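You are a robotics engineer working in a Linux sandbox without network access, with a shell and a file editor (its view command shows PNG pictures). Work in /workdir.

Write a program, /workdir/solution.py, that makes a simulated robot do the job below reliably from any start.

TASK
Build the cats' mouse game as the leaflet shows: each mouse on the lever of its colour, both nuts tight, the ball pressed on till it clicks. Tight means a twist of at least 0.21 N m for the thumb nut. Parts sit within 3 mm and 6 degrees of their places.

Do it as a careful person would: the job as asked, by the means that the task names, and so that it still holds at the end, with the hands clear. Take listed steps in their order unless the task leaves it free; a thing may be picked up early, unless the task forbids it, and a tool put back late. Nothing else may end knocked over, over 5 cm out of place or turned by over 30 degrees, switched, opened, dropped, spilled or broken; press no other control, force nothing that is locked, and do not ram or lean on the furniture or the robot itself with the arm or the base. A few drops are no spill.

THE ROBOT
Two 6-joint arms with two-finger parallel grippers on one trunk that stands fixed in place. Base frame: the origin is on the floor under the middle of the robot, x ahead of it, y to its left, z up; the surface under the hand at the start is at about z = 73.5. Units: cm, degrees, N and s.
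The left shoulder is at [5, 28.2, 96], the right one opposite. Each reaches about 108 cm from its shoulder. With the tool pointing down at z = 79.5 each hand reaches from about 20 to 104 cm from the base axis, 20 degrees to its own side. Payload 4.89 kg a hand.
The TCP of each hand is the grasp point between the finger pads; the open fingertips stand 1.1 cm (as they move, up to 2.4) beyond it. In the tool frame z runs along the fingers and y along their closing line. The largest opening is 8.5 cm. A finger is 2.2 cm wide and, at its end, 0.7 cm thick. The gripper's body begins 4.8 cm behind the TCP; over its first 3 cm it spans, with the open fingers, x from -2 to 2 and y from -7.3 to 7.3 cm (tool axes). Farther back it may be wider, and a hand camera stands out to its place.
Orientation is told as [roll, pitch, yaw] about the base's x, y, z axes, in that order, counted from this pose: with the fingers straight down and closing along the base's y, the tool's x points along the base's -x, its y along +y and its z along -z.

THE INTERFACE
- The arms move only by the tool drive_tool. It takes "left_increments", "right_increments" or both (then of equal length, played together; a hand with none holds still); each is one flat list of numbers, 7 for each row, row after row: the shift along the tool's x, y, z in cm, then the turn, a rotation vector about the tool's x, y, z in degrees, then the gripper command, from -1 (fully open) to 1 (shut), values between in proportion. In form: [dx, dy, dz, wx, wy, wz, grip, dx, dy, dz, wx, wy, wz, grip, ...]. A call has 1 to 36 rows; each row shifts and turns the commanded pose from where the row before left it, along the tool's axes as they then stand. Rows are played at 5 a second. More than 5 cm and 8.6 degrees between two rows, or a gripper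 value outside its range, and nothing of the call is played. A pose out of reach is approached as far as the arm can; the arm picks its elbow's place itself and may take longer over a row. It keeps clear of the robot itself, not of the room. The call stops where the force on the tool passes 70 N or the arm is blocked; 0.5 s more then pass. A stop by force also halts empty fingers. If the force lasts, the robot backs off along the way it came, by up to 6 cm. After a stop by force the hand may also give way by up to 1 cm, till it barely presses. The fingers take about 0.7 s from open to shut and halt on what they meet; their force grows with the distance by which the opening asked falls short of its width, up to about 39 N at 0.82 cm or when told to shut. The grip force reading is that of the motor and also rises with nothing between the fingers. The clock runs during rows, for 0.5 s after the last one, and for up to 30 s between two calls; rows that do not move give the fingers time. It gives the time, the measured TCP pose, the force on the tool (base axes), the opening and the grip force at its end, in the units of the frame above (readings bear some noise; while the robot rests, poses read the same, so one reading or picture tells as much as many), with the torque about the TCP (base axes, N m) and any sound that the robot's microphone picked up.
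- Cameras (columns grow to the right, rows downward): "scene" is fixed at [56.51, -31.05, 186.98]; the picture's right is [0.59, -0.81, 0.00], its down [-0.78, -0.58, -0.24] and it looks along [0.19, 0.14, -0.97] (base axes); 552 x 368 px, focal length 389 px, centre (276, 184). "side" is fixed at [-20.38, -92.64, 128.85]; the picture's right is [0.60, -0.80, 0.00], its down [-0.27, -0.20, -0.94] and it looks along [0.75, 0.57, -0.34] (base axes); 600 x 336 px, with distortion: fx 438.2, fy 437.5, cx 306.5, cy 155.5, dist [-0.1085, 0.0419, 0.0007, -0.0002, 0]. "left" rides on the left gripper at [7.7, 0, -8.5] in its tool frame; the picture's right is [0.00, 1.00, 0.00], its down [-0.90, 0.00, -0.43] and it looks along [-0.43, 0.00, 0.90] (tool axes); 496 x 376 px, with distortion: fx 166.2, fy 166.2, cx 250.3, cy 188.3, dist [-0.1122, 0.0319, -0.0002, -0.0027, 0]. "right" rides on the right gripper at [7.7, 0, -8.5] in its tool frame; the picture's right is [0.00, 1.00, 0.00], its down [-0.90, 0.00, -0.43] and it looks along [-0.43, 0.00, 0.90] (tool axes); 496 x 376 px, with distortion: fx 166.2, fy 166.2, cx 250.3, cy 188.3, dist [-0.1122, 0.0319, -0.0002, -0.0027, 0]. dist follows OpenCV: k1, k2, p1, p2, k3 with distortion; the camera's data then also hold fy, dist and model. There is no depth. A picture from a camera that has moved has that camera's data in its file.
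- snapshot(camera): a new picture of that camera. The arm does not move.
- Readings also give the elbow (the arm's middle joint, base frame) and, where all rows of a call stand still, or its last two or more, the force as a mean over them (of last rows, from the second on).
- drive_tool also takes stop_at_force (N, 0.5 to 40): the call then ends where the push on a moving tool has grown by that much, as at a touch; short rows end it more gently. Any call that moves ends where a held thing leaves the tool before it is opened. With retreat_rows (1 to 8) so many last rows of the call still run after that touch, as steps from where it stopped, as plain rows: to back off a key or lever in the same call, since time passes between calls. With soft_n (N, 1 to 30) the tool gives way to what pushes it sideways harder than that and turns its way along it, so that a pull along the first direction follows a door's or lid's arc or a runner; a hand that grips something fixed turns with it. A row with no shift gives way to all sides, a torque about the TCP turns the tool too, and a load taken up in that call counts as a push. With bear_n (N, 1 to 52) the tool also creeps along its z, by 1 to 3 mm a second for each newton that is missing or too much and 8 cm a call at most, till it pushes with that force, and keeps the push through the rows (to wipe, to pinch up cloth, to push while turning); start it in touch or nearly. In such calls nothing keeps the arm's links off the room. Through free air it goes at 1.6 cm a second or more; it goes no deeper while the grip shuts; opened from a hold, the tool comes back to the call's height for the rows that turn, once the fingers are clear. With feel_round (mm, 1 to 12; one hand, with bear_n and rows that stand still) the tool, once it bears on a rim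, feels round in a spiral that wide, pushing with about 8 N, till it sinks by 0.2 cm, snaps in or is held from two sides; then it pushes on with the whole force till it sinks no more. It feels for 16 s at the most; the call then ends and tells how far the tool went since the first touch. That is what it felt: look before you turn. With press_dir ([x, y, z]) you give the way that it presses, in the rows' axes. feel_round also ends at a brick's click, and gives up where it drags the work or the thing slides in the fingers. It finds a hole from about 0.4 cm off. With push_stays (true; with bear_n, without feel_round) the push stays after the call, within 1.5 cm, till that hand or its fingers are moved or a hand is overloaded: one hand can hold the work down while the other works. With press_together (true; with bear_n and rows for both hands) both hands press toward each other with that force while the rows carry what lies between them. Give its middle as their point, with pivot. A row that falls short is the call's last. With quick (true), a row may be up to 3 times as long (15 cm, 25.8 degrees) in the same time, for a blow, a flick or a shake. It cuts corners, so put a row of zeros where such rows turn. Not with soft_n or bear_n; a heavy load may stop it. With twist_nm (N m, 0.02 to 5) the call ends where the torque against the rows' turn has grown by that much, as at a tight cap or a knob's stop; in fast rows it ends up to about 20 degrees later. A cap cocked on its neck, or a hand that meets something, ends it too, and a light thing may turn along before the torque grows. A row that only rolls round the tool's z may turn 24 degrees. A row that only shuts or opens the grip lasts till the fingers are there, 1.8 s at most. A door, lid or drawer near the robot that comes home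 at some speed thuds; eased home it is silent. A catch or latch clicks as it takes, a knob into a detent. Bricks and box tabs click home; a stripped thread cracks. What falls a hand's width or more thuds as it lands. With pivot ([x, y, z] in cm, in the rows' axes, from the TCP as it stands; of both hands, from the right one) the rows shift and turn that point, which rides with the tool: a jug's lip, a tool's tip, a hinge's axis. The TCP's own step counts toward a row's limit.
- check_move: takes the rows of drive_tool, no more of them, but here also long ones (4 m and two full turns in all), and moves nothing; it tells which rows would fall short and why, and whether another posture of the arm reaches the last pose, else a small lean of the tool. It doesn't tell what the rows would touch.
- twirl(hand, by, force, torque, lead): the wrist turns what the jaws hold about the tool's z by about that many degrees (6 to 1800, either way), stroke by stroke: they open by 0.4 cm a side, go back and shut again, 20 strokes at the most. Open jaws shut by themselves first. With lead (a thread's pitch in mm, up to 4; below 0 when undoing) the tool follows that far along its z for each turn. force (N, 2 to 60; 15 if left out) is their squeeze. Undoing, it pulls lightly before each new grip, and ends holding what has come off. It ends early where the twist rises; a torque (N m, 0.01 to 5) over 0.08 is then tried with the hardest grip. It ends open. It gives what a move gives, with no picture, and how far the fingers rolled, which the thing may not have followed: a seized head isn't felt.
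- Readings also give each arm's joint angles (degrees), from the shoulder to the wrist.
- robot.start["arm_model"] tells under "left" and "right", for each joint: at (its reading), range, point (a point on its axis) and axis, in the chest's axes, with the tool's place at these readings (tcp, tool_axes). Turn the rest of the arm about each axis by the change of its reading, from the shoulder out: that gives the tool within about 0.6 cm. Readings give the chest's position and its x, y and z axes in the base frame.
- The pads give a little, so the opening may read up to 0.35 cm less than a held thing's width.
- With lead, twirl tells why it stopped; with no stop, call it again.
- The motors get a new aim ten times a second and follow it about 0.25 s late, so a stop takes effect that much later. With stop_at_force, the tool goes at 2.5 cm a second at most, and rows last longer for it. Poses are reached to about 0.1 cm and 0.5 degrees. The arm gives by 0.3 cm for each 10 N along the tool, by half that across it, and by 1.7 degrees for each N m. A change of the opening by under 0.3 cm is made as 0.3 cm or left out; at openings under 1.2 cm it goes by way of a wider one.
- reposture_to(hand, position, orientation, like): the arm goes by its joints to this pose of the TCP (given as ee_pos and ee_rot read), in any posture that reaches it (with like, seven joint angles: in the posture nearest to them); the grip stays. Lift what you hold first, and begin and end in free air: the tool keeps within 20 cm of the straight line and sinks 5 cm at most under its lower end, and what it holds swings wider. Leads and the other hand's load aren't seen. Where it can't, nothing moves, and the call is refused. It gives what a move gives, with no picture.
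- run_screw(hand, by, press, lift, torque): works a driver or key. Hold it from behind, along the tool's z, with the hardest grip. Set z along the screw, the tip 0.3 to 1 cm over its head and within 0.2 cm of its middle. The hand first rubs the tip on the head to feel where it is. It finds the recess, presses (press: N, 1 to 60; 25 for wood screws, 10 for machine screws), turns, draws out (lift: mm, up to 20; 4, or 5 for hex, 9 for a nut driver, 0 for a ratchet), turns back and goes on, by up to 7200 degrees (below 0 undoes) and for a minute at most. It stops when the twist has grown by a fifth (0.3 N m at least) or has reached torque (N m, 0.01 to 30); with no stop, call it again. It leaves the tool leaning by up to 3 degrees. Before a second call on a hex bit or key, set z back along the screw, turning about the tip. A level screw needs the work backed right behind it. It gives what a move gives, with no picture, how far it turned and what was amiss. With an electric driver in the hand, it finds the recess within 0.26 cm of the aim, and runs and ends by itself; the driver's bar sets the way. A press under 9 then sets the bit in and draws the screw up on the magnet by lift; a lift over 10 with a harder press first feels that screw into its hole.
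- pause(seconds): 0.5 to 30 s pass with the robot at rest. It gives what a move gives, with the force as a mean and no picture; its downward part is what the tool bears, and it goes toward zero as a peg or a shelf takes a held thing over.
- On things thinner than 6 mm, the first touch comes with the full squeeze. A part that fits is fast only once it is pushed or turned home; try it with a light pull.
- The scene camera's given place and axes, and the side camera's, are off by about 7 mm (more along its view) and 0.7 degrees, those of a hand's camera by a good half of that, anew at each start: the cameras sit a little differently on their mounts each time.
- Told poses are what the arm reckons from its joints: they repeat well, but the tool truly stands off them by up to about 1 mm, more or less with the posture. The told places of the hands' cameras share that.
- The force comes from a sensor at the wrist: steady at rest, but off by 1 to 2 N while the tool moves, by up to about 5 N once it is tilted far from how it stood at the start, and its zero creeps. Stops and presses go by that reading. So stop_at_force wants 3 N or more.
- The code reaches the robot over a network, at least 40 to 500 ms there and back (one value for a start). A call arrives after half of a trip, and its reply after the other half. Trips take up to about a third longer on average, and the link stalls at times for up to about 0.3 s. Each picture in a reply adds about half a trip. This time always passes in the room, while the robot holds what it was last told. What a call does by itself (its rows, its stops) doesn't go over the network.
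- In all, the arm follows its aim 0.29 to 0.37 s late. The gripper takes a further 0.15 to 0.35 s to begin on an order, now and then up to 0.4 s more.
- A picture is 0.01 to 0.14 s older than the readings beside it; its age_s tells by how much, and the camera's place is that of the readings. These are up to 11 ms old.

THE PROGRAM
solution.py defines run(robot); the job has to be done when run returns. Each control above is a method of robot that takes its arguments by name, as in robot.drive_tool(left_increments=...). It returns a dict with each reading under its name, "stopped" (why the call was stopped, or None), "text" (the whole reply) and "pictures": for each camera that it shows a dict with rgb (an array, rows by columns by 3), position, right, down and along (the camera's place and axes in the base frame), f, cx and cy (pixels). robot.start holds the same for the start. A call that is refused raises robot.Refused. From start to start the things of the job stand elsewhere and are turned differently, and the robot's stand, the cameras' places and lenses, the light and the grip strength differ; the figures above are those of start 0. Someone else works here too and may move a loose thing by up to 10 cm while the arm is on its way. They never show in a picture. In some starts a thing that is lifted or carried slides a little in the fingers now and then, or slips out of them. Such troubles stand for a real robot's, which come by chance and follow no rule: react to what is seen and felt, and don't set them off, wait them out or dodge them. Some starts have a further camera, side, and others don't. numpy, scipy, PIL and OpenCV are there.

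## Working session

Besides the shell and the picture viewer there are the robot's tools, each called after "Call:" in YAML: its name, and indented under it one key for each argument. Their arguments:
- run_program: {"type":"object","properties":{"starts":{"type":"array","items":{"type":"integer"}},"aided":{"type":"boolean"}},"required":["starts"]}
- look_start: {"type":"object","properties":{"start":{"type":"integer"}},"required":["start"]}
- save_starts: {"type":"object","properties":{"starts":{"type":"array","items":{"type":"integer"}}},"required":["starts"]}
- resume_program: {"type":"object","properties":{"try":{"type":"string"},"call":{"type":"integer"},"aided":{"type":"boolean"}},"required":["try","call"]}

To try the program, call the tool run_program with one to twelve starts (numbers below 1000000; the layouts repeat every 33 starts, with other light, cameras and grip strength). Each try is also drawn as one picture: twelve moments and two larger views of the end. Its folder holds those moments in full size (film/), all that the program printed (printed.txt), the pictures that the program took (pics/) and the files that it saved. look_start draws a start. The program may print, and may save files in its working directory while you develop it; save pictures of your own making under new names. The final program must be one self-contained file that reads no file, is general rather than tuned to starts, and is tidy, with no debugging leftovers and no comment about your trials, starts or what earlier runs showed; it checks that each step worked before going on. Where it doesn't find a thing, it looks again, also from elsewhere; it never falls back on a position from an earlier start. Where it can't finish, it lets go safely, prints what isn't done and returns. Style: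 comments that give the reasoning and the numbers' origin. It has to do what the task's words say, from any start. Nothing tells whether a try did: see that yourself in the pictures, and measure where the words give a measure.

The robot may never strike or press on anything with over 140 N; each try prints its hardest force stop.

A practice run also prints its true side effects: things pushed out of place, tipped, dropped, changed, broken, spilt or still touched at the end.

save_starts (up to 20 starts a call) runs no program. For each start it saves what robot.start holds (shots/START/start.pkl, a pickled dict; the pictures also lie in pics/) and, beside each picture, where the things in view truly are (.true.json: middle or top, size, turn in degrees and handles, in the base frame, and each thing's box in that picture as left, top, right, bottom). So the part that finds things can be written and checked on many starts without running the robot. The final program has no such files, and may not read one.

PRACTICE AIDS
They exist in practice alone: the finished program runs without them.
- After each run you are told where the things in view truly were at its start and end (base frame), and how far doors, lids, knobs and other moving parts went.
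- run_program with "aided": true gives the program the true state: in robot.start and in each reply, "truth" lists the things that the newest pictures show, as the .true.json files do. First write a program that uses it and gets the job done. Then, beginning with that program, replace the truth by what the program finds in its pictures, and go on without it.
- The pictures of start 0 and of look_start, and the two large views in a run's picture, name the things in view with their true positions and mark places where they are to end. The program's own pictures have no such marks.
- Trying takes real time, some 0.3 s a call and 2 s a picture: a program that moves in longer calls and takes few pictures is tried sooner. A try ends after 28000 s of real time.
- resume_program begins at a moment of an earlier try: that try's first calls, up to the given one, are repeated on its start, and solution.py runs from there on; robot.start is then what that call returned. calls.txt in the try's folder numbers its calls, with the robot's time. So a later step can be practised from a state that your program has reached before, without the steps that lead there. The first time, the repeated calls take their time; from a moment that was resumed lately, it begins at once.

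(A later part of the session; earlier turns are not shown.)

```bash
cd /workdir && cat src/30_vision.py src/40_find.py
```

```text
# ----------------------------------------------------------------------------------------------
# Vision: shapes are laid on the edges in the hand cameras' pictures.
# ----------------------------------------------------------------------------------------------

# The camera in the tool frame, as the robot tells it (mean of its readings).
MOUNT = pose((7.674, 0, -8.425), turn(Y, -25.48) @ turn(Z, 90))


class Camera:
    """A hand's camera. It sits about 4 mm and 0.4 degrees off the told mount; error holds that."""

    def __init__(self):
        self.error, self.woods = np.zeros(6), []

    @property
    def mount(self):
        return MOUNT @ pose(self.error[:3], Rotation.from_rotvec(self.error[3:], True).as_matrix())


class View:
    """One picture of a hand camera, with the tool's pose and opening at that time."""

    def __init__(self, picture, camera, opening):
        self.camera, self.opening = camera, opening
        axes = np.array([picture["right"], picture["down"], picture["along"]], float).T
        told = pose(picture["position"], Rotation.from_matrix(axes).as_matrix())
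        self.tool = told @ inv(MOUNT)
        self.error = np.zeros(6)  # the arm's own error at this pose
        self.focal = np.array([picture["f"], picture.get("fy", picture["f"])])
        self.centre = np.array([picture["cx"], picture["cy"]])
        self.dist = np.array(picture.get("dist", np.zeros(5)), float)
        self.rgb = np.asarray(picture["rgb"])
        self.size = np.array(self.rgb.shape[1::-1])
        # Brightness and two colour differences. Colour counts for more: shadows have none.
        mix = np.array([[0.33, 0.33, 0.33], [1.1, -1.1, 0], [0.4, 0.4, -0.8]], np.float32)
        self.tones = cv2.transform(self.rgb.astype(np.float32), mix)
        self.clear = np.ones(self.rgb.shape[:2], np.float32)  # where the hand is not in the way
        for corners in gripper(opening).corners:
            hull = cv2.convexHull(self.pixels(apply(inv(MOUNT), corners)).astype(np.int32))
            cv2.fillConvexPoly(self.clear, hull, 0)
        self.clear = cv2.erode(self.clear, np.ones((9, 9)), borderValue=0)
        # Most of the work area is bare wood: it tells the exposure and the camera's colour cast.
        logs = cv2.transform(np.log(self.rgb.astype(np.float32) + 8),
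                             np.array([[1, -1, 0], [0, 1, -1], [1 / 3] * 3], np.float32))
        spots = self.project(np.mgrid[66:101, -55:56, 74:75].reshape(3, -1).T)
        wood = np.median(sample(logs, spots[sample(self.clear, spots) > 0.5]), axis=0)
        camera.woods.append(wood)
        self.colours = logs - np.r_[np.median(camera.woods, axis=0)[:2], wood[2]].astype(np.float32)

    @property
    def true_tool(self):
        return shifted(turned(self.tool, self.error[3:], self.tool[:3, 3]), self.error[:3])

    @property
    def eye(self):
        return self.true_tool @ self.camera.mount

    def pixels(self, local):
        """Pixels of points given in the camera's frame."""
        k1, k2, p1, p2, k3 = self.dist
        flat = np.clip(local[..., :2] / np.maximum(local[..., 2:], 0.5), -3, 3)
        x, y = flat[..., 0], flat[..., 1]
        r2 = x * x + y * y
        gain = 1 + r2 * (k1 + r2 * (k2 + r2 * k3))
        bent = np.stack([x * gain + 2 * p1 * x * y + p2 * (r2 + 2 * x * x),
                         y * gain + p1 * (r2 + 2 * y * y) + 2 * p2 * x * y], -1)
        return bent * self.focal + self.centre

    def project(self, points):
        return self.pixels(apply(inv(self.eye), points))

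    def rays(self, pixels):
        K = np.array([[self.focal[0], 0, self.centre[0]], [0, self.focal[1], self.centre[1]],
                      [0, 0, 1]])
        flat = cv2.undistortPointsIter(np.reshape(pixels, (-1, 1, 2)).astype(float), K, self.dist,
                                       None, None, (3, 30, 1e-6)).reshape(-1, 2)
        return unit(np.c_[flat, np.ones(len(flat))]) @ self.eye[:3, :3].T

    def inside(self, pixels, margin=4):
        return np.all((pixels > margin) & (pixels < self.size - 1 - margin), axis=-1)


def sample(image, pixels):
    flat = np.asarray(pixels, np.float32).reshape(-1, 2)
    rows = np.pad(flat, ((0, -len(flat) % 256), (0, 0))).reshape(-1, 256, 2)
    if not len(rows):
        return np.zeros(pixels.shape[:-1] + image.shape[2:], np.float32)
    values = cv2.remap(image, rows, None, cv2.INTER_LINEAR, borderMode=cv2.BORDER_REPLICATE)
    return values.reshape(-1, *image.shape[2:])[:len(flat)].reshape(
        pixels.shape[:-1] + image.shape[2:])


def hidden(points, eye, shape, T, grow):
    """Which points the shape at pose T, grown by so much, hides from the eye."""
    points, eye = apply(inv(T), points), apply(inv(T), eye)
    sight = eye - points
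    length = np.maximum(np.sum(sight * sight, 1), 1e-9)
    result = np.zeros(len(points), bool)
    for planes, middle, radius in shape.solids:
        nearest = np.clip(np.sum((middle - points) * sight, 1) / length, 0, 1)
        miss = points + nearest[:, None] * sight - middle
        k = np.flatnonzero((np.sum(miss * miss, 1) < (radius + max(grow, 0)) ** 2) & ~result)
        if len(k):
            height = points[k] @ planes[:, :3].T + planes[:, 3] - grow
            rate = sight[k] @ planes[:, :3].T + 1e-12
            cut = -height / rate
            enter = np.maximum(np.where(rate < 0, cut, 0).max(1), 0)
            result[k] = enter < np.minimum(np.where(rate > 0, cut, 1).min(1), 1)
    return result


class Body:
    """A shape at a pose: in the base frame, or in the tool frame while `held`.

    slack is how far off the pose may be: along x, y, z (cm), then about them (degrees).
    """

    def __init__(self, shape, T, slack=(1, 1, 1, 10, 10, 10), held=False):
        self.shape, self.T, self.slack, self.held = shape, T, np.array(slack, float), held
        self.support, self.seen, self.doubt = 0.0, 0, self.slack

    def pose_in(self, view):
        return view.true_tool @ self.T if self.held else self.T


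def outline(body, view, others):
    """The body's edge points that the view can see: rows of point and tangent (in the body's
    frame), weight, and 1 or -1 where the body's colour ends on the tangent's one or other side."""
    T = body.pose_in(view)
    eye = view.eye[:3, 3]
    own_eye = apply(inv(T), eye)
    edges, skin = body.shape.edges, body.shape.skin
    sight = unit(own_eye - edges[:, :3])
    first, second = np.sum(edges[:, 6:9] * sight, 1), np.sum(edges[:, 9:12] * sight, 1)
    outward = np.sign(np.sum(np.cross(edges[:, 3:6], sight) * (edges[:, 6:9] + edges[:, 9:12]), 1))
    rim = np.minimum(first, second) < 0
    rows = np.c_[edges[:, :6], edges[:, 12], outward * rim * edges[:, 13]]
    # A face seen almost edge on merges with its neighbour, so its inner edge is left out.
    rows = rows[(np.maximum(first, second) > 0.02) & (rim | (np.minimum(first, second) > 0.12))
                & (edges[:, 12] > 0) & (np.abs(np.sum(edges[:, 3:6] * sight, 1)) < 0.96)]
    sight = unit(own_eye - skin[:, :3])
    grazing = (np.abs(np.sum(skin[:, 3:6] * sight, 1)) < 0.05) & (skin[:, 6] > 0)
    skin, sight = skin[grazing], sight[grazing]
    rows = np.r_[rows, np.c_[skin[:, :3], unit(np.cross(sight, skin[:, 3:6])), skin[:, 6:8]]]
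    points = apply(T, rows[:, :3])
    local = apply(inv(view.eye), points)
    keep = view.inside(view.pixels(local)) & (local[:, 2] > 2)
    rows, points = rows[keep], points[keep]
    covers = [(body.shape, T, -0.04), (gripper(view.opening), view.true_tool, 0.1)]
    covers += [(o.shape, o.pose_in(view), 0.05) for o in others if o is not body]
    for cover in covers:
        keep = ~hidden(points, eye, *cover)
        rows, points = rows[keep], points[keep]
    return rows


class Trace:
    """The edges that one view shows along the normals of one body's outline."""

    def __init__(self, body, view, rows, reach):
        self.body, self.view, self.rows = body, view, rows
        T = body.pose_in(view)
        points, tangents = apply(T, rows[:, :3]), rows[:, 3:6] @ T[:3, :3].T
        self.pixels = view.project(points)
        along = (view.project(points + 0.01 * tangents) - self.pixels) * 100
        # Points closer together than two pixels tell the same thing twice.
        self.weight = rows[:, 6] * np.minimum(np.linalg.norm(along, axis=1) * Shape.STEP / 2, 1)
        along = unit(along)
        self.normal = np.c_[-along[:, 1], along[:, 0]]
        offsets = np.arange(-reach - 1, reach + 1.01, 0.5)
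        line = self.pixels[:, None] + offsets[:, None] * self.normal[:, None]
        profile = sum(sample(view.tones, line + s * along[:, None]) for s in (-1.2, 0, 1.2)) / 3
        slope = np.linalg.norm(profile[:, 3:] - profile[:, :-3], axis=2) / 1.5
        left, mid, right = slope[:, :-2], slope[:, 1:-1], slope[:, 2:]
        peaks = np.where((mid > left) & (mid >= right), mid, 0)
        best = np.argsort(-peaks, axis=1)[:, :4]
        left, mid, right, peak = (np.take_along_axis(a, best, 1) for a in (left, mid, right, peaks))
        fine = 0.5 * (left - right) / np.minimum(left - 2 * mid + right, -1e-6)
        self.offsets = offsets[best] + 1.25 + 0.5 * np.clip(fine, -1, 1)
        # Grain alone gives slopes of 1 to 2 levels a pixel. Of two edges the stronger is likelier.
        self.strength = peak ** 4 / (peak ** 4 + 2.5 ** 4) * np.sqrt(peak / (peak[:, :1] + 1e-6))

    def residuals(self, blur):
        """How far each point is from its edge (px), its weight, and the derivative by the point."""
        points = apply(self.body.pose_in(self.view), self.rows[:, :3])
        moved = self.view.project(points[:, None] + np.r_[np.zeros((1, 3)), np.eye(3) * 1e-3])
        across = np.sum((moved - self.pixels[:, None]) * self.normal[:, None], 2)
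        gaps = self.offsets - across[:, :1]
        likely = self.strength * np.exp(-0.5 * (gaps / blur) ** 2)
        total = likely.sum(1) + 1e-12
        self.match = likely.max(1)
        return (np.sum(likely * gaps, 1) / total, self.weight * total / (total + 0.15), points,
                (across[:, 1:] - across[:, :1]) * 1e3)


# How far a told pose may be off from picture to picture, and a camera from its told mount.
ARM_SLACK = np.array([0.03, 0.03, 0.03, 0.06, 0.06, 0.06])
MOUNT_SLACK = np.array([0.35, 0.35, 0.7, 0.4, 0.4, 0.4])


def fit(bodies, views, others=(), blurs=(3, 1.5, 0.8), cameras=()):
    """Lays the bodies on the views' edges by robust least squares, from coarse to fine.

    `others` only hide things. The views' errors are fitted along, and those of `cameras`.
    Leaves in each body the share of its outline that met an edge and the doubt that remains.
    """
    unknowns = [*bodies, *views, *cameras]
    column = {id(u): np.arange(6) + 6 * k for k, u in enumerate(unknowns)}
    slack = np.concatenate([b.slack for b in bodies] + [ARM_SLACK] * len(views)
                           + [MOUNT_SLACK] * len(cameras))
    gone = np.concatenate([np.zeros(6 * len(bodies))] + [u.error for u in (*views, *cameras)])
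    scene = [*bodies, *(o for o in others if not any(o is b for b in bodies))]

    def motion(points, slope, about, axes=np.eye(3)):
        return np.c_[slope @ axes, np.radians(np.cross(points - about, slope)) @ axes]

    for blur in blurs:
        traces = [Trace(b, v, outline(b, v, scene), np.ceil(2 * blur + 1))
                  for b in bodies for v in views]
        traces = [t for t in traces if len(t.rows) > 3]
        for _ in range(4):
            normal, pull = np.diag(slack ** -2.0), -gone / slack ** 2
            for trace in traces:
                body, view = trace.body, trace.view
                gap, weight, points, slope = trace.residuals(blur)
                frame = view.true_tool[:3, :3] if body.held else np.eye(3)
                blocks = {id(body): motion(points, slope, body.pose_in(view)[:3, 3], frame)}
                if not body.held:
                    blocks[id(view)] = -motion(points, slope, view.true_tool[:3, 3])
                if id(view.camera) in column:
                    blocks[id(view.camera)] = -motion(points, slope, view.eye[:3, 3],
                                                      view.eye[:3, :3])
                k = np.concatenate([column[key] for key in blocks])
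                J = np.hstack(list(blocks.values()))
                weighted = J.T * weight / max(blur, 0.8) ** 2
                normal[np.ix_(k, k)] += weighted @ J
                pull[k] += weighted @ gap
            step = np.linalg.solve(normal, pull)
            gone += step
            for body in bodies:
                s = step[column[id(body)]]
                body.T = shifted(turned(body.T, s[3:], body.T[:3, 3]), s[:3])
            for thing in (*views, *cameras):
                thing.error = gone[column[id(thing)]]
    doubt = np.sqrt(np.diag(np.linalg.inv(normal)))
    for body in bodies:
        own = [t for t in traces if t.body is body]
        body.seen = sum(t.weight.sum() for t in own)
        body.support = sum(t.weight @ t.match for t in own) / max(body.seen, 1e-6)
        body.doubt = doubt[column[id(body)]]
    return traces
# ----------------------------------------------------------------------------------------------
# Finding things: a look from straight above proposes places, and the fit in space decides.
# ----------------------------------------------------------------------------------------------

CELL = 0.25  # of the pictures from above


def likeness(colours, name):
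    """1 for the named colour, falling to 0. Strong colours fade and deepen with the light."""
    wanted = np.array(COLOURS[name], np.float32)
    strength = np.linalg.norm(wanted[:2])
    off, way = colours - wanted, wanted[:2] / strength
    along = (off[..., 0] * way[0] + off[..., 1] * way[1]) / (0.04 + 0.35 * strength)
    across = (off[..., 0] * way[1] - off[..., 1] * way[0]) / (0.05 + 0.17 * strength)
    return np.exp(-0.5 * (along ** 2 + across ** 2 + (off[..., 2] / (0.25 + 0.5 * strength)) ** 2))


def grain(image, faint):
    """The edges of an image as vectors of twice their angle, so that either sign counts alike;
    of length 1 where they are much steeper than `faint`."""
    image = image.reshape(*image.shape[:2], -1)
    a, b = np.gradient(image, axis=(0, 1))
    aa, bb, ab = np.sum(a * a, 2), np.sum(b * b, 2), np.sum(a * b, 2)
    return np.dstack([aa - bb, 2 * ab]) / (aa + bb + faint ** 2)[..., None]


class Overhead:
    """Several views blended into one from above. Only what lies at the given height is sharp."""

    def __init__(self, views, low, high):
        self.views, self.low, self.layers = views, np.array(low, float), {}
        self.grid = np.moveaxis(np.mgrid[low[0]:high[0]:CELL, low[1]:high[1]:CELL, 0:1], 0, -1)[:, :, 0]

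    def layer(self, height):
        height = round(height * 2.5) / 2.5
        if height not in self.layers:
            points = (self.grid + height * Z).astype(np.float32)
            total, weights = np.zeros(points.shape, np.float32), np.full(points.shape[:2], 1e-6)
            for view in self.views:
                eye = view.eye[:3, 3]
                near = slice(*np.searchsorted(points[0, :, 1], (eye[1] - 40, eye[1] + 40)))
                pixels = view.project(points[:, near])
                sight = np.linalg.norm(points[:, near] - eye, axis=2)
                weight = sample(view.clear, pixels) * view.inside(pixels) * (30 / sight) ** 6
                total[:, near] += weight[..., None] * sample(view.colours, pixels)
                weights[:, near] += weight
            colours = (total / weights[..., None]).astype(np.float32)
            edges = grain(cv2.GaussianBlur(colours, (0, 0), 0.7) * np.float32((1.5, 1.5, 1)), 0.025)
            self.layers[height] = colours, cv2.GaussianBlur(edges, (0, 0), 0.8)
        return self.layers[height]


def stencil(shape, T):
    """A shape seen from above, around its origin: its area, the border outside that, its edges."""
    half = int(np.abs(apply(T, shape.cloud)[:, :2]).max() / CELL) + 7
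    area = np.zeros((2 * half + 1,) * 2, np.uint8)

    def fill(points, value):
        corners = np.round((apply(T, points)[:, 1::-1] / CELL + half) * 16).astype(np.int32)
        cv2.fillConvexPoly(area, cv2.convexHull(corners), value, cv2.LINE_AA, 4)

    for corners in shape.corners:
        fill(corners, 255)
    for at, radius, side in shape.holes:
        if side * T[2, 2] > 0.9:
            fill(at + radius * ring(16), 0)
    area = cv2.GaussianBlur(area.astype(np.float32) / 255, (0, 0), 0.7)
    inner = area ** 3
    border = cv2.dilate(area, np.ones((7, 7))) * (1 - area) ** 3
    edges = grain(area, 0.2)
    return inner / inner.sum(), border / border.sum(), edges / np.linalg.norm(edges, axis=2).sum()


def correlate(image, kernel):
    return cv2.filter2D(image, -1, kernel.astype(np.float32), borderType=cv2.BORDER_CONSTANT)


def proposals(kind, colour, overhead, floors):
    """Poses at which the view from above looks like such a part, the likeliest first."""
    found = []
    for number, (rest, level) in enumerate(kind.rests):
        turns = np.arange(0, 180 if len(kind.same) in (4, 48) else 360, 5 if kind.size > 5 else 15)
        best = np.zeros(overhead.grid.shape[:2] + (3,), np.float32)
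        tints = [likeness(overhead.layer(floor + level)[0], colour) for floor in floors]
        for yaw in [0] if kind.round and number == 0 else turns:
            inner, border, edges = stencil(kind.shape, pose(rot=turn(Z, yaw)) @ rest)
            for floor, tint in zip(floors, tints):
                seen = overhead.layer(floor + level)[1]
                sharp = sum(correlate(seen[..., k], edges[..., k]) for k in (0, 1))
                score = np.maximum(sharp + 0.1, 0) * np.maximum(
                    correlate(tint, inner - 0.5 * border), 0)
                better = score > best[..., 0]
                best[better, 0], best[better, 1], best[better, 2] = score[better], yaw, floor
        score = best[..., 0]
        for i, j in np.argwhere((score == cv2.dilate(score, np.ones((9, 9)))) & (score > 0.01)):
            _, yaw, floor = best[i, j]
            # The outlines of a lever and of the base hardly tell one end from the other.
            for flip in (0, 180) if kind.size > 5 and len(kind.same) == 1 else (0,):
                found.append((score[i, j],
                              pose(overhead.grid[i, j] + floor * Z, turn(Z, yaw + flip)) @ rest))
    return sorted(found, key=lambda entry: -entry[0])


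def colour_share(body, colour, views, others):
    """How much of the body's visible bulk has the colour."""
    points = body.shape.cloud[::len(body.shape.cloud) // 150 + 1]
    points = points + 0.25 * unit(points.mean(0) - points)
    shares = []
    for view in views:
        spots, eye = apply(body.pose_in(view), points), view.eye[:3, 3]
        for other in others:
            spots = spots[~hidden(spots, eye, other.shape, other.pose_in(view), 0)]
        pixels = view.project(spots)
        shares += [*likeness(sample(view.colours, pixels[sample(view.clear, pixels) > 0.5]), colour)]
    return np.mean(shares) if shares else 0.0


def best_views(views, point, count):
    """The nearest views that show the point."""
    showing = [v for v in views if sample(v.clear, v.project(point)) > 0.5]
    return sorted(showing, key=lambda v: np.linalg.norm(v.eye[:3, 3] - point))[:count]
```

```bash
cd /workdir && cat src/45_scene.py src/50_arm.py
```

```text
# ----------------------------------------------------------------------------------------------
# The scene: what is where.
# ----------------------------------------------------------------------------------------------

TABLE = 73.5  # as the task gives it
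BOARD = TABLE + 0.9  # the top of the loose board that the game lies on
# The board's edge is rounded, so it shows a little under the top. The table's front edge and its
# half width are told from the board's middle.
BOARD_SIZE = (17.4, 45.0)
BOARD_SHAPE = Shape().box((-17.4, 17.4), (-45, 45), (-0.9, -0.13), foot=0)
TABLE_FRONT, TABLE_SIDE = -23.35, 67.8

FLAT = (0.8, 0.8, 0.03, 0.1, 0.1, 4)  # the slack of a thing that is known to lie flat
LOOSE = (0.8, 0.8, 0.6, 8, 8, 8)  # and of one that may lean


class Part(Body):
    def __init__(self, sort, colour):
        super().__init__(KINDS[sort].shape, None)
        self.sort, self.kind, self.colour = sort, KINDS[sort], colour
        self.name = f"{colour} {sort}"
        self.on_base = None  # its pose on the base, once it is built in
        self.merit, self.flat = 0.0, sort == "base"  # how well it was seen; whether it lies flat

    @property
    def centre(self):
        return apply(self.T, self.kind.middle)

    @property
    def lean(self):
        """The angle between its own upright and the room's."""
        return min(angle((self.T @ S)[:3, 2], Z) for S in self.kind.same[[0, 1 % len(self.kind.same), -1]])


def depth_in(points, body):
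    """How deep the points lie inside the body; below 0 outside."""
    points = apply(inv(body.T), points)
    return np.max([-(points @ planes[:, :3].T + planes[:, 3]).max(1)
                   for planes, _, _ in body.shape.solids], axis=0)


class Scene:
    def __init__(self):
        self.board, self.base = Body(BOARD_SHAPE, None, FLAT), Part("base", "beech")
        # Big and plain ones come first: what they explain is not mistaken for a smaller part.
        self.parts = [Part(*entry) for entry in [
            ("lid", "cheese"), ("keeper", "brown"), ("wall", "white"),
            *(("lever", colour) for colour in LANES), *[("drum", "teal")] * 2,
            *[("drum", "beige")] * 2, *[("block", "white")] * 2, ("ball", "pink"),
            *[("nut", "brass")] * 2, *(("mouse", colour) for colour in LANES)]]

    def bodies(self, *but, near=None, radius=30):
        """The things whose places are known."""
        known = [b for b in (self.base, *self.parts) if b not in but and b.T is not None]
        return [b for b in known if near is None or b.held
                or np.linalg.norm(b.T[:2, 3] - near[:2]) < radius + b.kind.size]

    def move_base(self, T):
        self.base.T = T
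        for part in self.parts:
            if part.on_base is not None:
                part.T = T @ part.on_base

    def floor(self, points):
        """The height of the board or the table under the points; 0 beside the table."""
        x, y, _ = np.moveaxis(apply(inv(self.board.T), points), -1, 0)
        return np.select([(abs(x) < BOARD_SIZE[0]) & (abs(y) < BOARD_SIZE[1]),
                          (x > TABLE_FRONT) & (abs(y) < TABLE_SIDE)], [BOARD, TABLE], 0)

    def at_back(self, points):
        """Whether points lie behind the board, where the leaflet and the basket stand."""
        x, y, _ = np.moveaxis(apply(inv(self.board.T), points), -1, 0)
        return (x > BOARD_SIZE[0] + 2) & (y > -33)

    def at_cabinet(self, points):
        """Whether points lie by the tall cabinet, whose side is some 15 from the table's left end."""
        x, y, _ = np.moveaxis(apply(inv(self.board.T), points), -1, 0)
        return (x > TABLE_FRONT - 4) & (y > TABLE_SIDE + 10)

    def judge(self, part, T, views, slack=LOOSE, blurs=(3, 1.5, 0.9)):
        """Fits the part from pose T on; returns the fitted body and how well it is borne out."""
        body = Body(part.shape, T, slack)
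        others = self.bodies(part, near=T[:3, 3], radius=12)
        if not views:
            return body, 0.0
        fit([body], views, others, blurs)
        fill = colour_share(body, part.colour, views, others)
        body.fill = fill  # DBG
        return body, body.support * min(fill / 0.5, 1) * min(body.seen / 12, 1)

    def find(self, part, overhead, least=0.3):
        """Looks for a part in a view from above, and sets its pose if it is there."""
        guesses = [] if part.T is None else [part.T]
        scores = []
        for score, T in proposals(part.kind, part.colour, overhead, (TABLE, BOARD)):
            points = apply(T, part.shape.cloud[::5])
            if self.at_back(T[:3, 3]) or any(np.mean(depth_in(points, b) > -0.3) > 0.2
                                             for b in self.bodies(part, near=T[:3, 3], radius=5) if not b.held):
                continue
            if len(scores) == 8 or score < 0.5 * max(scores, default=0):
                break
            scores.append(score)
            guesses.append(T)
        fits = [self.judge(part, T, best_views(overhead.views, apply(T, part.kind.middle), 4))
                for T in guesses]
        body, part.merit = max(fits, key=lambda entry: entry[1], default=(None, 0))
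        part.log = [(0, *f) for f in fits]  # DBG
        if part.merit < least:
            return False
        part.T = body.T
        part.flat = self.settle(part, best_views(overhead.views, part.centre, 4))
        return True

    def find_near(self, part, views):
        """Looks where the part was, then as far around as someone may have moved it."""
        for radius, least in (4, 0.6), (15, 0.45):
            reach = radius + part.kind.size
            if self.find(part, Overhead(views, part.centre[:2] - reach, part.centre[:2] + reach),
                         least):
                return True
        part.T = None
        return False

    def settle(self, part, views):
        """If the part rests flat on the board or the table, that fixes its height and tilt."""
        floor = self.floor(apply(part.T, part.shape.cloud)).max()
        for rest, _ in part.kind.rests:
            up = (part.T @ part.kind.same)[:, :3, :3] @ rest[2, :3]
            if part.kind.round:  # it may have rolled
                axis = part.T[:3, 2] * (np.sign(part.T[2, 2]) if len(part.kind.same) == 48 else 1)
                across = unit(Z - axis * axis[2])
                up = [axis * rest[2, 2] + across * np.sqrt(max(1 - rest[2, 2] ** 2, 0))]
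            R = swing(max(up, key=lambda v: v[2]), Z) @ part.T[:3, :3]
            T = pose(part.centre - R @ part.kind.middle, R)
            T[2, 3] = floor - (part.shape.cloud @ R[2]).min()
            gaps = (apply(T, part.shape.cloud) - apply(part.T, part.shape.cloud))[:, 2]
            if np.abs(gaps).max() < 0.45 and apart(T, part.T)[1] < 6:
                flat, merit = self.judge(part, T, views, FLAT, (1.5, 0.9))
                if merit > 0.9 * part.merit:
                    part.T = flat.T
                    return True
        return False

    def find_base(self, views):
        """Finds the board and the base, and with them how the cameras sit on the hands."""
        overhead = Overhead(views, (56, -90), (122, 76))

        def middle(axis, edges):
            """Where the long straight edges across this axis match their known spacing."""
            lines = [np.roll(overhead.layer(z)[1][..., 0].mean(1 - axis) * (1 - 2 * axis),
                             -round(offset / CELL)) for offset, z in edges]
            return overhead.low[axis] + CELL * np.argmax(gaussian_filter1d(sum(lines), 1.5))

        x, y = BOARD_SIZE
        self.board.T = pose((
            middle(0, [(TABLE_FRONT, TABLE), (-x, BOARD), (x, BOARD)]),
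            middle(1, [(-TABLE_SIDE, TABLE), (-y, BOARD), (y, BOARD), (TABLE_SIDE, TABLE)]), BOARD))
        guesses = [T for _, T in proposals(self.base.kind, self.base.colour, overhead, [BOARD])
                   if self.floor(T[:3, 3]) == BOARD]
        fits = [self.judge(self.base, T, best_views(views, T[:3, 3], 3), FLAT)[0]
                for T in guesses[:8]]
        if not fits:
            return False
        self.base.T = max(fits, key=lambda body: body.support * min(body.seen / 300, 1)).T
        self.calibrate(views)
        fit([self.board], views, [self.base])
        return min(self.base.support, self.board.support) > 0.5

    def calibrate(self, views):
        """Fits how the cameras sit on the hands: only then do views from all sides agree."""
        near = [v for v in views if abs(v.eye[1, 3] - self.base.T[1, 3]) < 34]
        self.base.T = pose((*self.base.T[:2, 3], BOARD), turn(Z, heading(self.base.T)))
        self.base.slack = np.array((1, 1, 0.003, 0.02, 0.02, 4))
        fit([self.base], near, (), (4, 2.5, 1.5, 1), dict.fromkeys(v.camera for v in near))

    def find_parts(self, views):
        middle = self.board.T[:2, 3]
        overhead = Overhead(views, middle - (29, TABLE_SIDE), middle + (30, TABLE_SIDE))
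        for part in self.parts:
            if part.T is None:
                self.find(part, overhead)

    def find_again(self, views):
        """Forgets the loose parts that are no longer seen in their places, and seeks them."""
        self.find_base_near(views)
        for part in self.bodies(self.base):
            if part.on_base is None and not part.held and self.judge(
                    part, part.T, best_views(views, part.centre, 4))[1] < 0.45:
                part.T = None
        self.find_parts(views)

    def find_base_near(self, views):
        body = Body(self.base.shape, self.base.T, FLAT)
        fit([body], best_views(views, body.T[:3, 3], 4), self.bodies(self.base), (5, 3, 1.5, 0.8))
        log("base", body.T[:3, 3], round(heading(body.T), 2), round(body.support, 2))  # DBG
        self.move_base(pose((*body.T[:2, 3], BOARD), turn(Z, heading(body.T))))
        return body.support > 0.5
# ----------------------------------------------------------------------------------------------
# The arms.
# ----------------------------------------------------------------------------------------------

DOWN = np.diag([-1.0, 1.0, -1.0])  # the tool at roll, pitch and yaw 0
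OPEN = 8.5
STRETCH = 0.992  # the elbow is still bent by 15 degrees


def tool_pose(at, angles=(0, 0, 0)):
    return pose(at, Rotation.from_euler("xyz", angles, degrees=True).as_matrix() @ DOWN)


def angles_of(T):
    return Rotation.from_matrix(T[:3, :3] @ DOWN).as_euler("xyz", degrees=True)


def line(A, B, step, angle_step=8.0):
    """Poses from A (left out) to B. Roll, pitch and yaw change evenly, so the wrist never goes
    round the back, where its joint ends."""
    a, b = angles_of(A), angles_of(B)
    count = int(max(np.linalg.norm(B[:3, 3] - A[:3, 3]) / step,
                    np.linalg.norm(b - a) / angle_step)) + 1
    return [tool_pose(A[:3, 3] + s * (B[:3, 3] - A[:3, 3]), a + s * (b - a))
            for s in np.arange(1, count + 1) / count]


class Arm:
    """One arm: where its links go, how it is driven, and its camera."""

    # Link lengths from arm_model: upper arm, forearm, sideways step, wrist link, wrist to TCP.
    UPPER, FORE, SIDE, WRIST, HAND = 42.5, 39.2, 13.3, 10.0, 24.2

    def __init__(self, robot, name):
        self.robot, self.name, self.side = robot, name, 1 if name == "left" else -1
        self.reply, self.camera = robot.start, Camera()
        self.shoulder = (np.array(robot.start["chest position"]) + np.array(
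            robot.start["arm_model"][name]["point"][0]) @ np.array(robot.start["chest axes"]))
        self.aim, self.asked = self.tool, OPEN  # the commanded pose and opening

    def read(self, key):
        return np.array(self.reply[f"{self.name}_{key}"], float)

    @property
    def tool(self):
        return tool_pose(self.read("ee_pos"), self.read("ee_rot"))

    @property
    def opening(self):
        return float(self.read("width"))

    def posture(self, T):
        """For tool poses: the stretch of the arm (1 is straight), the last joint's angle, and
        the points that its wrist and forearm run through."""
        along = T[..., :3, 2]
        wrist = T[..., :3, 3] - self.HAND * along
        x, y, _ = np.moveaxis(wrist - self.shoulder, -1, 0)
        bearing = np.arctan2(y, x) + self.side * np.arcsin(np.minimum(self.SIDE / np.hypot(x, y), 1))
        across = np.stack([-np.sin(bearing), np.cos(bearing), 0 * bearing], -1)
        link = unit(np.cross(along, across))
        bend = wrist - self.WRIST * link
        end = bend + self.side * self.SIDE * across
        roll = np.degrees(np.arctan2(-np.sum(link * T[..., :3, 1], -1),
                                     -np.sum(link * T[..., :3, 0], -1)))
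        stretch = np.linalg.norm(end - self.shoulder, axis=-1) / (self.UPPER + self.FORE)
        return stretch, roll, [wrist, bend, (bend + end) / 2, end,
                               *(end + k * unit(self.shoulder - end) for k in (8, 16, 24))]

    def within_reach(self, T):
        """T, drawn in toward the shoulder if it is too far out."""
        for _ in range(3):
            excess = max(self.posture(T)[0] - STRETCH, 0) * (self.UPPER + self.FORE)
            T = shifted(T, excess * unit((self.shoulder - T[:3, 3]) * (1, 1, 0)))
        return T

    def rows(self, path):
        rows, last = [], self.aim
        for T in path:
            step = inv(last) @ T
            rows += [*step[:3, 3], *rotvec(step[:3, :3]), 1 - 2 * self.asked / OPEN]
            last = T
        return [float(value) for value in rows]

    def note(self, reply, goal):
        """Keeps the commanded pose: by reckoning, which has no noise, unless the tool is elsewhere."""
        self.reply = reply
        distance, turning = apart(goal, self.tool)
        self.aim = self.tool if reply["stopped"] or distance > 0.15 or turning > 0.6 else goal

    def play(self, path, **options):
        """Drives through the poses; returns why it was stopped, or None."""
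        for first in range(0, len(path), 36):
            piece = path[first:first + 36]
            self.note(self.robot.drive_tool(**{f"{self.name}_increments": self.rows(piece)},
                                            **options), piece[-1])
            if self.reply["stopped"]:
                break
        return self.reply["stopped"]

    def go(self, *goals, step=4.0, **options):
        path = [self.aim]
        for goal in goals:
            path += line(path[-1], goal, step)
        return self.play(path[1:], **options)

    def grip(self, opening):
        self.asked = float(np.clip(opening, 0, OPEN))
        self.play([self.aim] * 2)
        return self.opening

    def look(self):
        picture = self.robot.snapshot(camera=self.name)["pictures"][self.name]
        return View(picture, self.camera, self.opening)
```

```bash
cd /workdir && cat src/60_plan.py src/65_steps.py
```

```text
# ----------------------------------------------------------------------------------------------
# Planning: which hand takes a part how, so that it can also put it where it is to go.
# ----------------------------------------------------------------------------------------------

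RISE = 5.0  # this far over its hold on a loose part the hand is clear of it


def surface(corners, step):
    """Points about a step apart all over a convex solid."""
    points = [corners]
    for a, b, c in corners[ConvexHull(corners).simplices]:
        n = int(max(np.linalg.norm(v) for v in (a - b, b - c, c - a)) / step * 1.5) + 1
        points.append([(i * a + j * b + (n - i - j) * c) / n
                       for i in range(n + 1) for j in range(n + 1 - i)])
    points = np.vstack(points)
    kept = np.unique(np.round(points / step), axis=0, return_index=True)[1]
    return np.r_[corners, points[kept]]


@lru_cache(maxsize=None)
def hand_points(opening):
    """Points on the fingers, and on the rest of the hand."""
    solids = gripper(opening).corners + HAND_BACK.corners
    return (np.vstack([surface(c, 0.35) for c in solids[:2]]),
            np.vstack([surface(c, 1.0) for c in solids[2:]]))


class Ground:
    """The height of everything, seen from above. A hand that is clear of it can go straight up."""

    CELL, LOW, HIGH = 0.2, np.array((36, -96)), np.array((128, 92))

    def __init__(self, scene, *but, extra=()):
        self.grid = np.moveaxis(np.mgrid[self.LOW[0]:self.HIGH[0]:self.CELL,
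                                         self.LOW[1]:self.HIGH[1]:self.CELL, 0:1], 0, -1)[:, :, 0]
        # The leaflet, the tallest thing at the back, is 27 high.
        self.top = np.where(scene.at_back(self.grid), TABLE + 28, scene.floor(self.grid))
        self.top[scene.at_cabinet(self.grid)] = 250
        self.top, self.widened = self.top.astype(np.float32), {}
        for body in (*scene.bodies(*but), *extra):
            if not body.held:
                self.add(body)

    def cells(self, points):
        cells = np.round((points[..., :2] - self.LOW) / self.CELL).astype(int)
        return tuple(np.moveaxis(np.clip(cells, 0, np.array(self.top.shape) - 1), -1, 0))

    def add(self, body):
        for (planes, _, _), corners in zip(body.shape.solids, body.shape.corners):
            i, j = self.cells(apply(body.T, corners))
            window = np.s_[i.min():i.max() + 1, j.min():j.max() + 1]
            normals = planes[:, :3] @ body.T[:3, :3].T
            room = 0.05 - planes[:, 3] - (self.grid[window] - body.T[:3, 3]) @ normals.T
            limit = room / (normals[:, 2] + 1e-9)
            rising = normals[:, 2] + 1e-9 > 0
            top, bottom = limit[..., rising].min(-1), limit[..., ~rising].max(-1)
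            self.top[window] = np.maximum(self.top[window], np.where(top > bottom, top - 0.05, 0))

    def highest(self, points, within):
        if within not in self.widened:
            size = 2 * round(abs(within) / self.CELL) + 1
            form = cv2.getStructuringElement(cv2.MORPH_ELLIPSE if size < 12 else cv2.MORPH_RECT,
                                             (size, size))
            self.widened[within] = (cv2.dilate if within > 0 else cv2.erode)(self.top, form)
        return self.widened[within][self.cells(points)]

    def gap(self, points, within):
        """How far the points can sink before they meet what lies within that distance of them."""
        return np.min(points[:, 2] - self.highest(points, within))

    def room(self, arm, tool, opening, wary=0.0):
        """How far the hand can sink, keeping 0.1 cm under the fingers and 0.6 under the rest."""
        fingers, rest = hand_points(round(opening, 1))
        return min(self.gap(apply(tool, fingers), 0.2 + wary) - 0.1,
                   self.gap(apply(tool, rest), 0.8 + wary) - 0.6,
                   self.gap(np.array(arm.posture(tool)[2]), 5) - 5.5)


@lru_cache(maxsize=None)
def grips_of(kind):
    """Tool poses in the part's frame, with the widths there and a cost for a hold that is
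    shallow or far from the middle."""
    tools, widths, costs = [], [], []
    for point, closing, width in kind.grips:
        for side in (closing, -closing):
            for tilt in range(-120, 121, 5):
                along = turn(side, tilt) @ -Z
                R = np.array([np.cross(side, along), side, along]).T
                for depth in kind.depths:
                    tools.append(pose(point - (finger_reach(width) - depth) * along, R))
                    widths.append(width)
                    costs.append(0.8 * (max(kind.depths) - depth) / np.ptp(kind.depths)
                                 + 0.4 * np.linalg.norm(np.subtract(point, kind.grips[0][0])))
    return np.array(tools), np.array(widths), np.array(costs)


class Holds:
    """The ways in which the hands can hold a part at one of some poses, and rise from there."""

    def __init__(self, arms, kind, poses, ground, rise=RISE, steepest=56):
        self.arms, self.ground, self.checked = arms, ground, {}
        self.grips, self.widths, _ = grips_of(kind)
        self.poses = np.reshape(np.array(poses)[:, None] @ kind.same, (-1, 4, 4))
        self.tools = self.poses[:, None] @ self.grips
        tilt = np.degrees(np.arccos(np.clip(-self.tools[..., 2, 2], -1, 1)))
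        yaw = np.degrees(np.arctan2(-self.tools[..., 0, 1], self.tools[..., 1, 1]))
        # Fingers close level, or nearly so, or the lower one would have to get under the part.
        usable = (tilt <= steepest) & (abs(self.tools[..., 2, 1]) < 0.26) & (abs(yaw) < 170)
        tools = self.tools[usable]
        raised = tools + pose(rise * Z) - np.eye(4)
        self.costs = np.full((len(arms), *usable.shape), np.inf)
        for costs, arm in zip(self.costs, arms):
            stretch, roll, _ = arm.posture(tools)
            stretch = np.maximum(stretch, arm.posture(raised)[0])
            cost = (tilt[usable] / 40 + (roll / 150) ** 2 + 25 * np.maximum(stretch - 0.965, 0)
                    + 6 * abs(tools[:, 2, 1]))
            costs[usable] = np.where((stretch < STRETCH) & (abs(roll) < 160), cost, np.inf)
        self.bounds = self.costs.min(1)

    def hands(self):
        """The arms that have any hold here."""
        return [arm for a, arm in enumerate(self.arms)
                if any(self.best(a, g)[0] < np.inf for g in np.argsort(self.bounds[a]))]

    def best(self, a, g):
        """For arm a and grip g: the cost, the part's pose and the opening to come or go with."""
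        if (a, g) not in self.checked:
            best, arm, width = (np.inf, None, None), self.arms[a], self.widths[g]
            for k in np.argsort(self.costs[a, :, g]):
                cost, tool = self.costs[a, k, g], self.tools[k, g]
                if cost >= best[0]:
                    break
                if self.ground.room(arm, tool, width) < 0:
                    continue
                for spare, wary, penalty in (1.6, 0.4, 0), (1.2, 0, 0.4), (0.6, 0, 1.0):
                    if (cost + penalty < best[0]
                            and self.ground.room(arm, tool, width + spare, wary) >= 0):
                        best = cost + penalty, self.poses[k], width + spare
            self.checked[a, g] = best
        return self.checked[a, g]


Move = namedtuple("Move", "cost arm grip width start wide goal release")


def plan_move(kind, take, put):
    """The cheapest move from one Holds to another, or None."""
    shallow = grips_of(kind)[2]
    bounds, best = take.bounds + put.bounds + shallow, None
    for a, g in zip(*np.unravel_index(np.argsort(bounds, axis=None), bounds.shape)):
        if bounds[a, g] >= (best.cost if best else np.inf):
            break
        end = put.best(a, g)
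        if end[0] < np.inf:
            start = take.best(a, g)
            cost = start[0] + end[0] + shallow[g]
            if cost < (best.cost if best else np.inf):
                best = Move(cost, take.arms[a], take.grips[g], take.widths[g], *start[1:], *end[1:])
    return best


def free_spots(scene, ground, part):
    """For each spot where the part can stand: its poses there, and how crowded they are."""
    kind = part.kind
    spots = scene.board.T[:3, 3] + np.mgrid[-20:18:2.0, -64:65:2.0, 0:1].reshape(3, -1).T
    spots[:, 2] = scene.floor(spots)
    yaws = [0] if len(kind.same) >= 24 else range(0, 360 if len(kind.same) == 1 else 180, 15)
    poses = np.array([pose(rot=turn(Z, yaw)) @ kind.rests[0][0] for yaw in yaws])
    crowding = []
    for T in poses:
        points = apply(T, part.shape.cloud[::3]) + spots[:, None]
        free = ((ground.highest(points, 1.6).max(1) < spots[:, 2] + 0.1)
                & (ground.highest(points, -1.0).min(1) > spots[:, 2] - 0.1)
                & (ground.highest(points, -3.0).min(1) > TABLE - 0.1))
        crowded = sum(ground.highest(points, r).max(1) > BOARD + 0.3 for r in (3, 4.5, 6))
        crowding.append(np.where(free, crowded, np.inf))
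    return [(pose(spot) @ poses[row == row.min()], row.min())
            for spot, row in zip(spots, np.transpose(crowding)) if row.min() < np.inf]


def plan_rest(scene, ground, part, take, onward=None):
    """The best move that stands the part upright on a free spot; if at all possible on one
    from which it can go on to the Holds `onward`."""
    spots, crews = free_spots(scene, ground, part), [h.hands() for h in (take, onward) if h]
    if not spots or not all(crews):
        return None
    places = np.array([poses[0][:3, 3] for poses, _ in spots])
    aim = np.mean([h.poses[0, :3, 3] for h in (take, onward) if h], axis=0)
    drawback = np.linalg.norm(places - aim, axis=1) / 30 + [0.8 * crowded for _, crowded in spots]
    # The spots are tried in the order of a rough guess, with the hand straight down on them.
    tools = np.array([pose(place + 3 * Z, DOWN) for place in places])
    guess = drawback + sum(25 * np.maximum(np.min([arm.posture(tools)[0] for arm in crew], 0), 0.96)
                           for crew in crews)
    best = None
    for count in range(20):
        k = np.argmin(guess)
        guess += 1.5 * (np.linalg.norm(places - places[k], axis=1) < 7)
        move = plan_move(part.kind, take, Holds(take.arms, part.kind, spots[k][0], ground))
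        if move:
            cost = move.cost + drawback[k]
            if onward:
                then = plan_move(part.kind, Holds(take.arms, part.kind, [move.goal], ground), onward)
                cost += 2 * then.cost if then else 50
            if not best or cost < best.cost:
                best = move._replace(cost=cost)
        if count > 3 and best and best.cost < 50:
            break
    return best
# ----------------------------------------------------------------------------------------------
# The leaflet's steps 2 to 10.
# ----------------------------------------------------------------------------------------------

# at: the part's origin on the base; entry: how far above that it first meets its peg or slot.
Step = namedtuple("Step", "sort colour at entry")

STEPS = [
    *(Step("lever", colour, (AXLE_X + 1.3, y, 2.82), 1.9) for colour, y in LANES.items()),
    Step("keeper", "brown", (AXLE_X, MIDDLE, 5.25), 1.5),
    *(Step("mouse", colour, (STUD_X, y, 4.02), 1.5) for colour, y in LANES.items()),
    *(Step("block", "white", (STUD_X, y, 3.95), 7.95) for y in ENDS),
    Step("wall", "white", (WALL_X, MIDDLE, 3.95), 0.95),
    Step("lid", "cheese", (STUD_X, MIDDLE, 7.3), 2.45),
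    *(Step("nut", "brass", (STUD_X, y, 8.55), 1.25) for y in ENDS),
    *(Step("drum", colour, (*POST, 3.2 + 4 * k), 17.5 - 4 * k)
      for k, colour in enumerate(("beige", "teal", "beige", "teal"))),
    Step("ball", "pink", (*POST, 20.14), 1.4),
]
```

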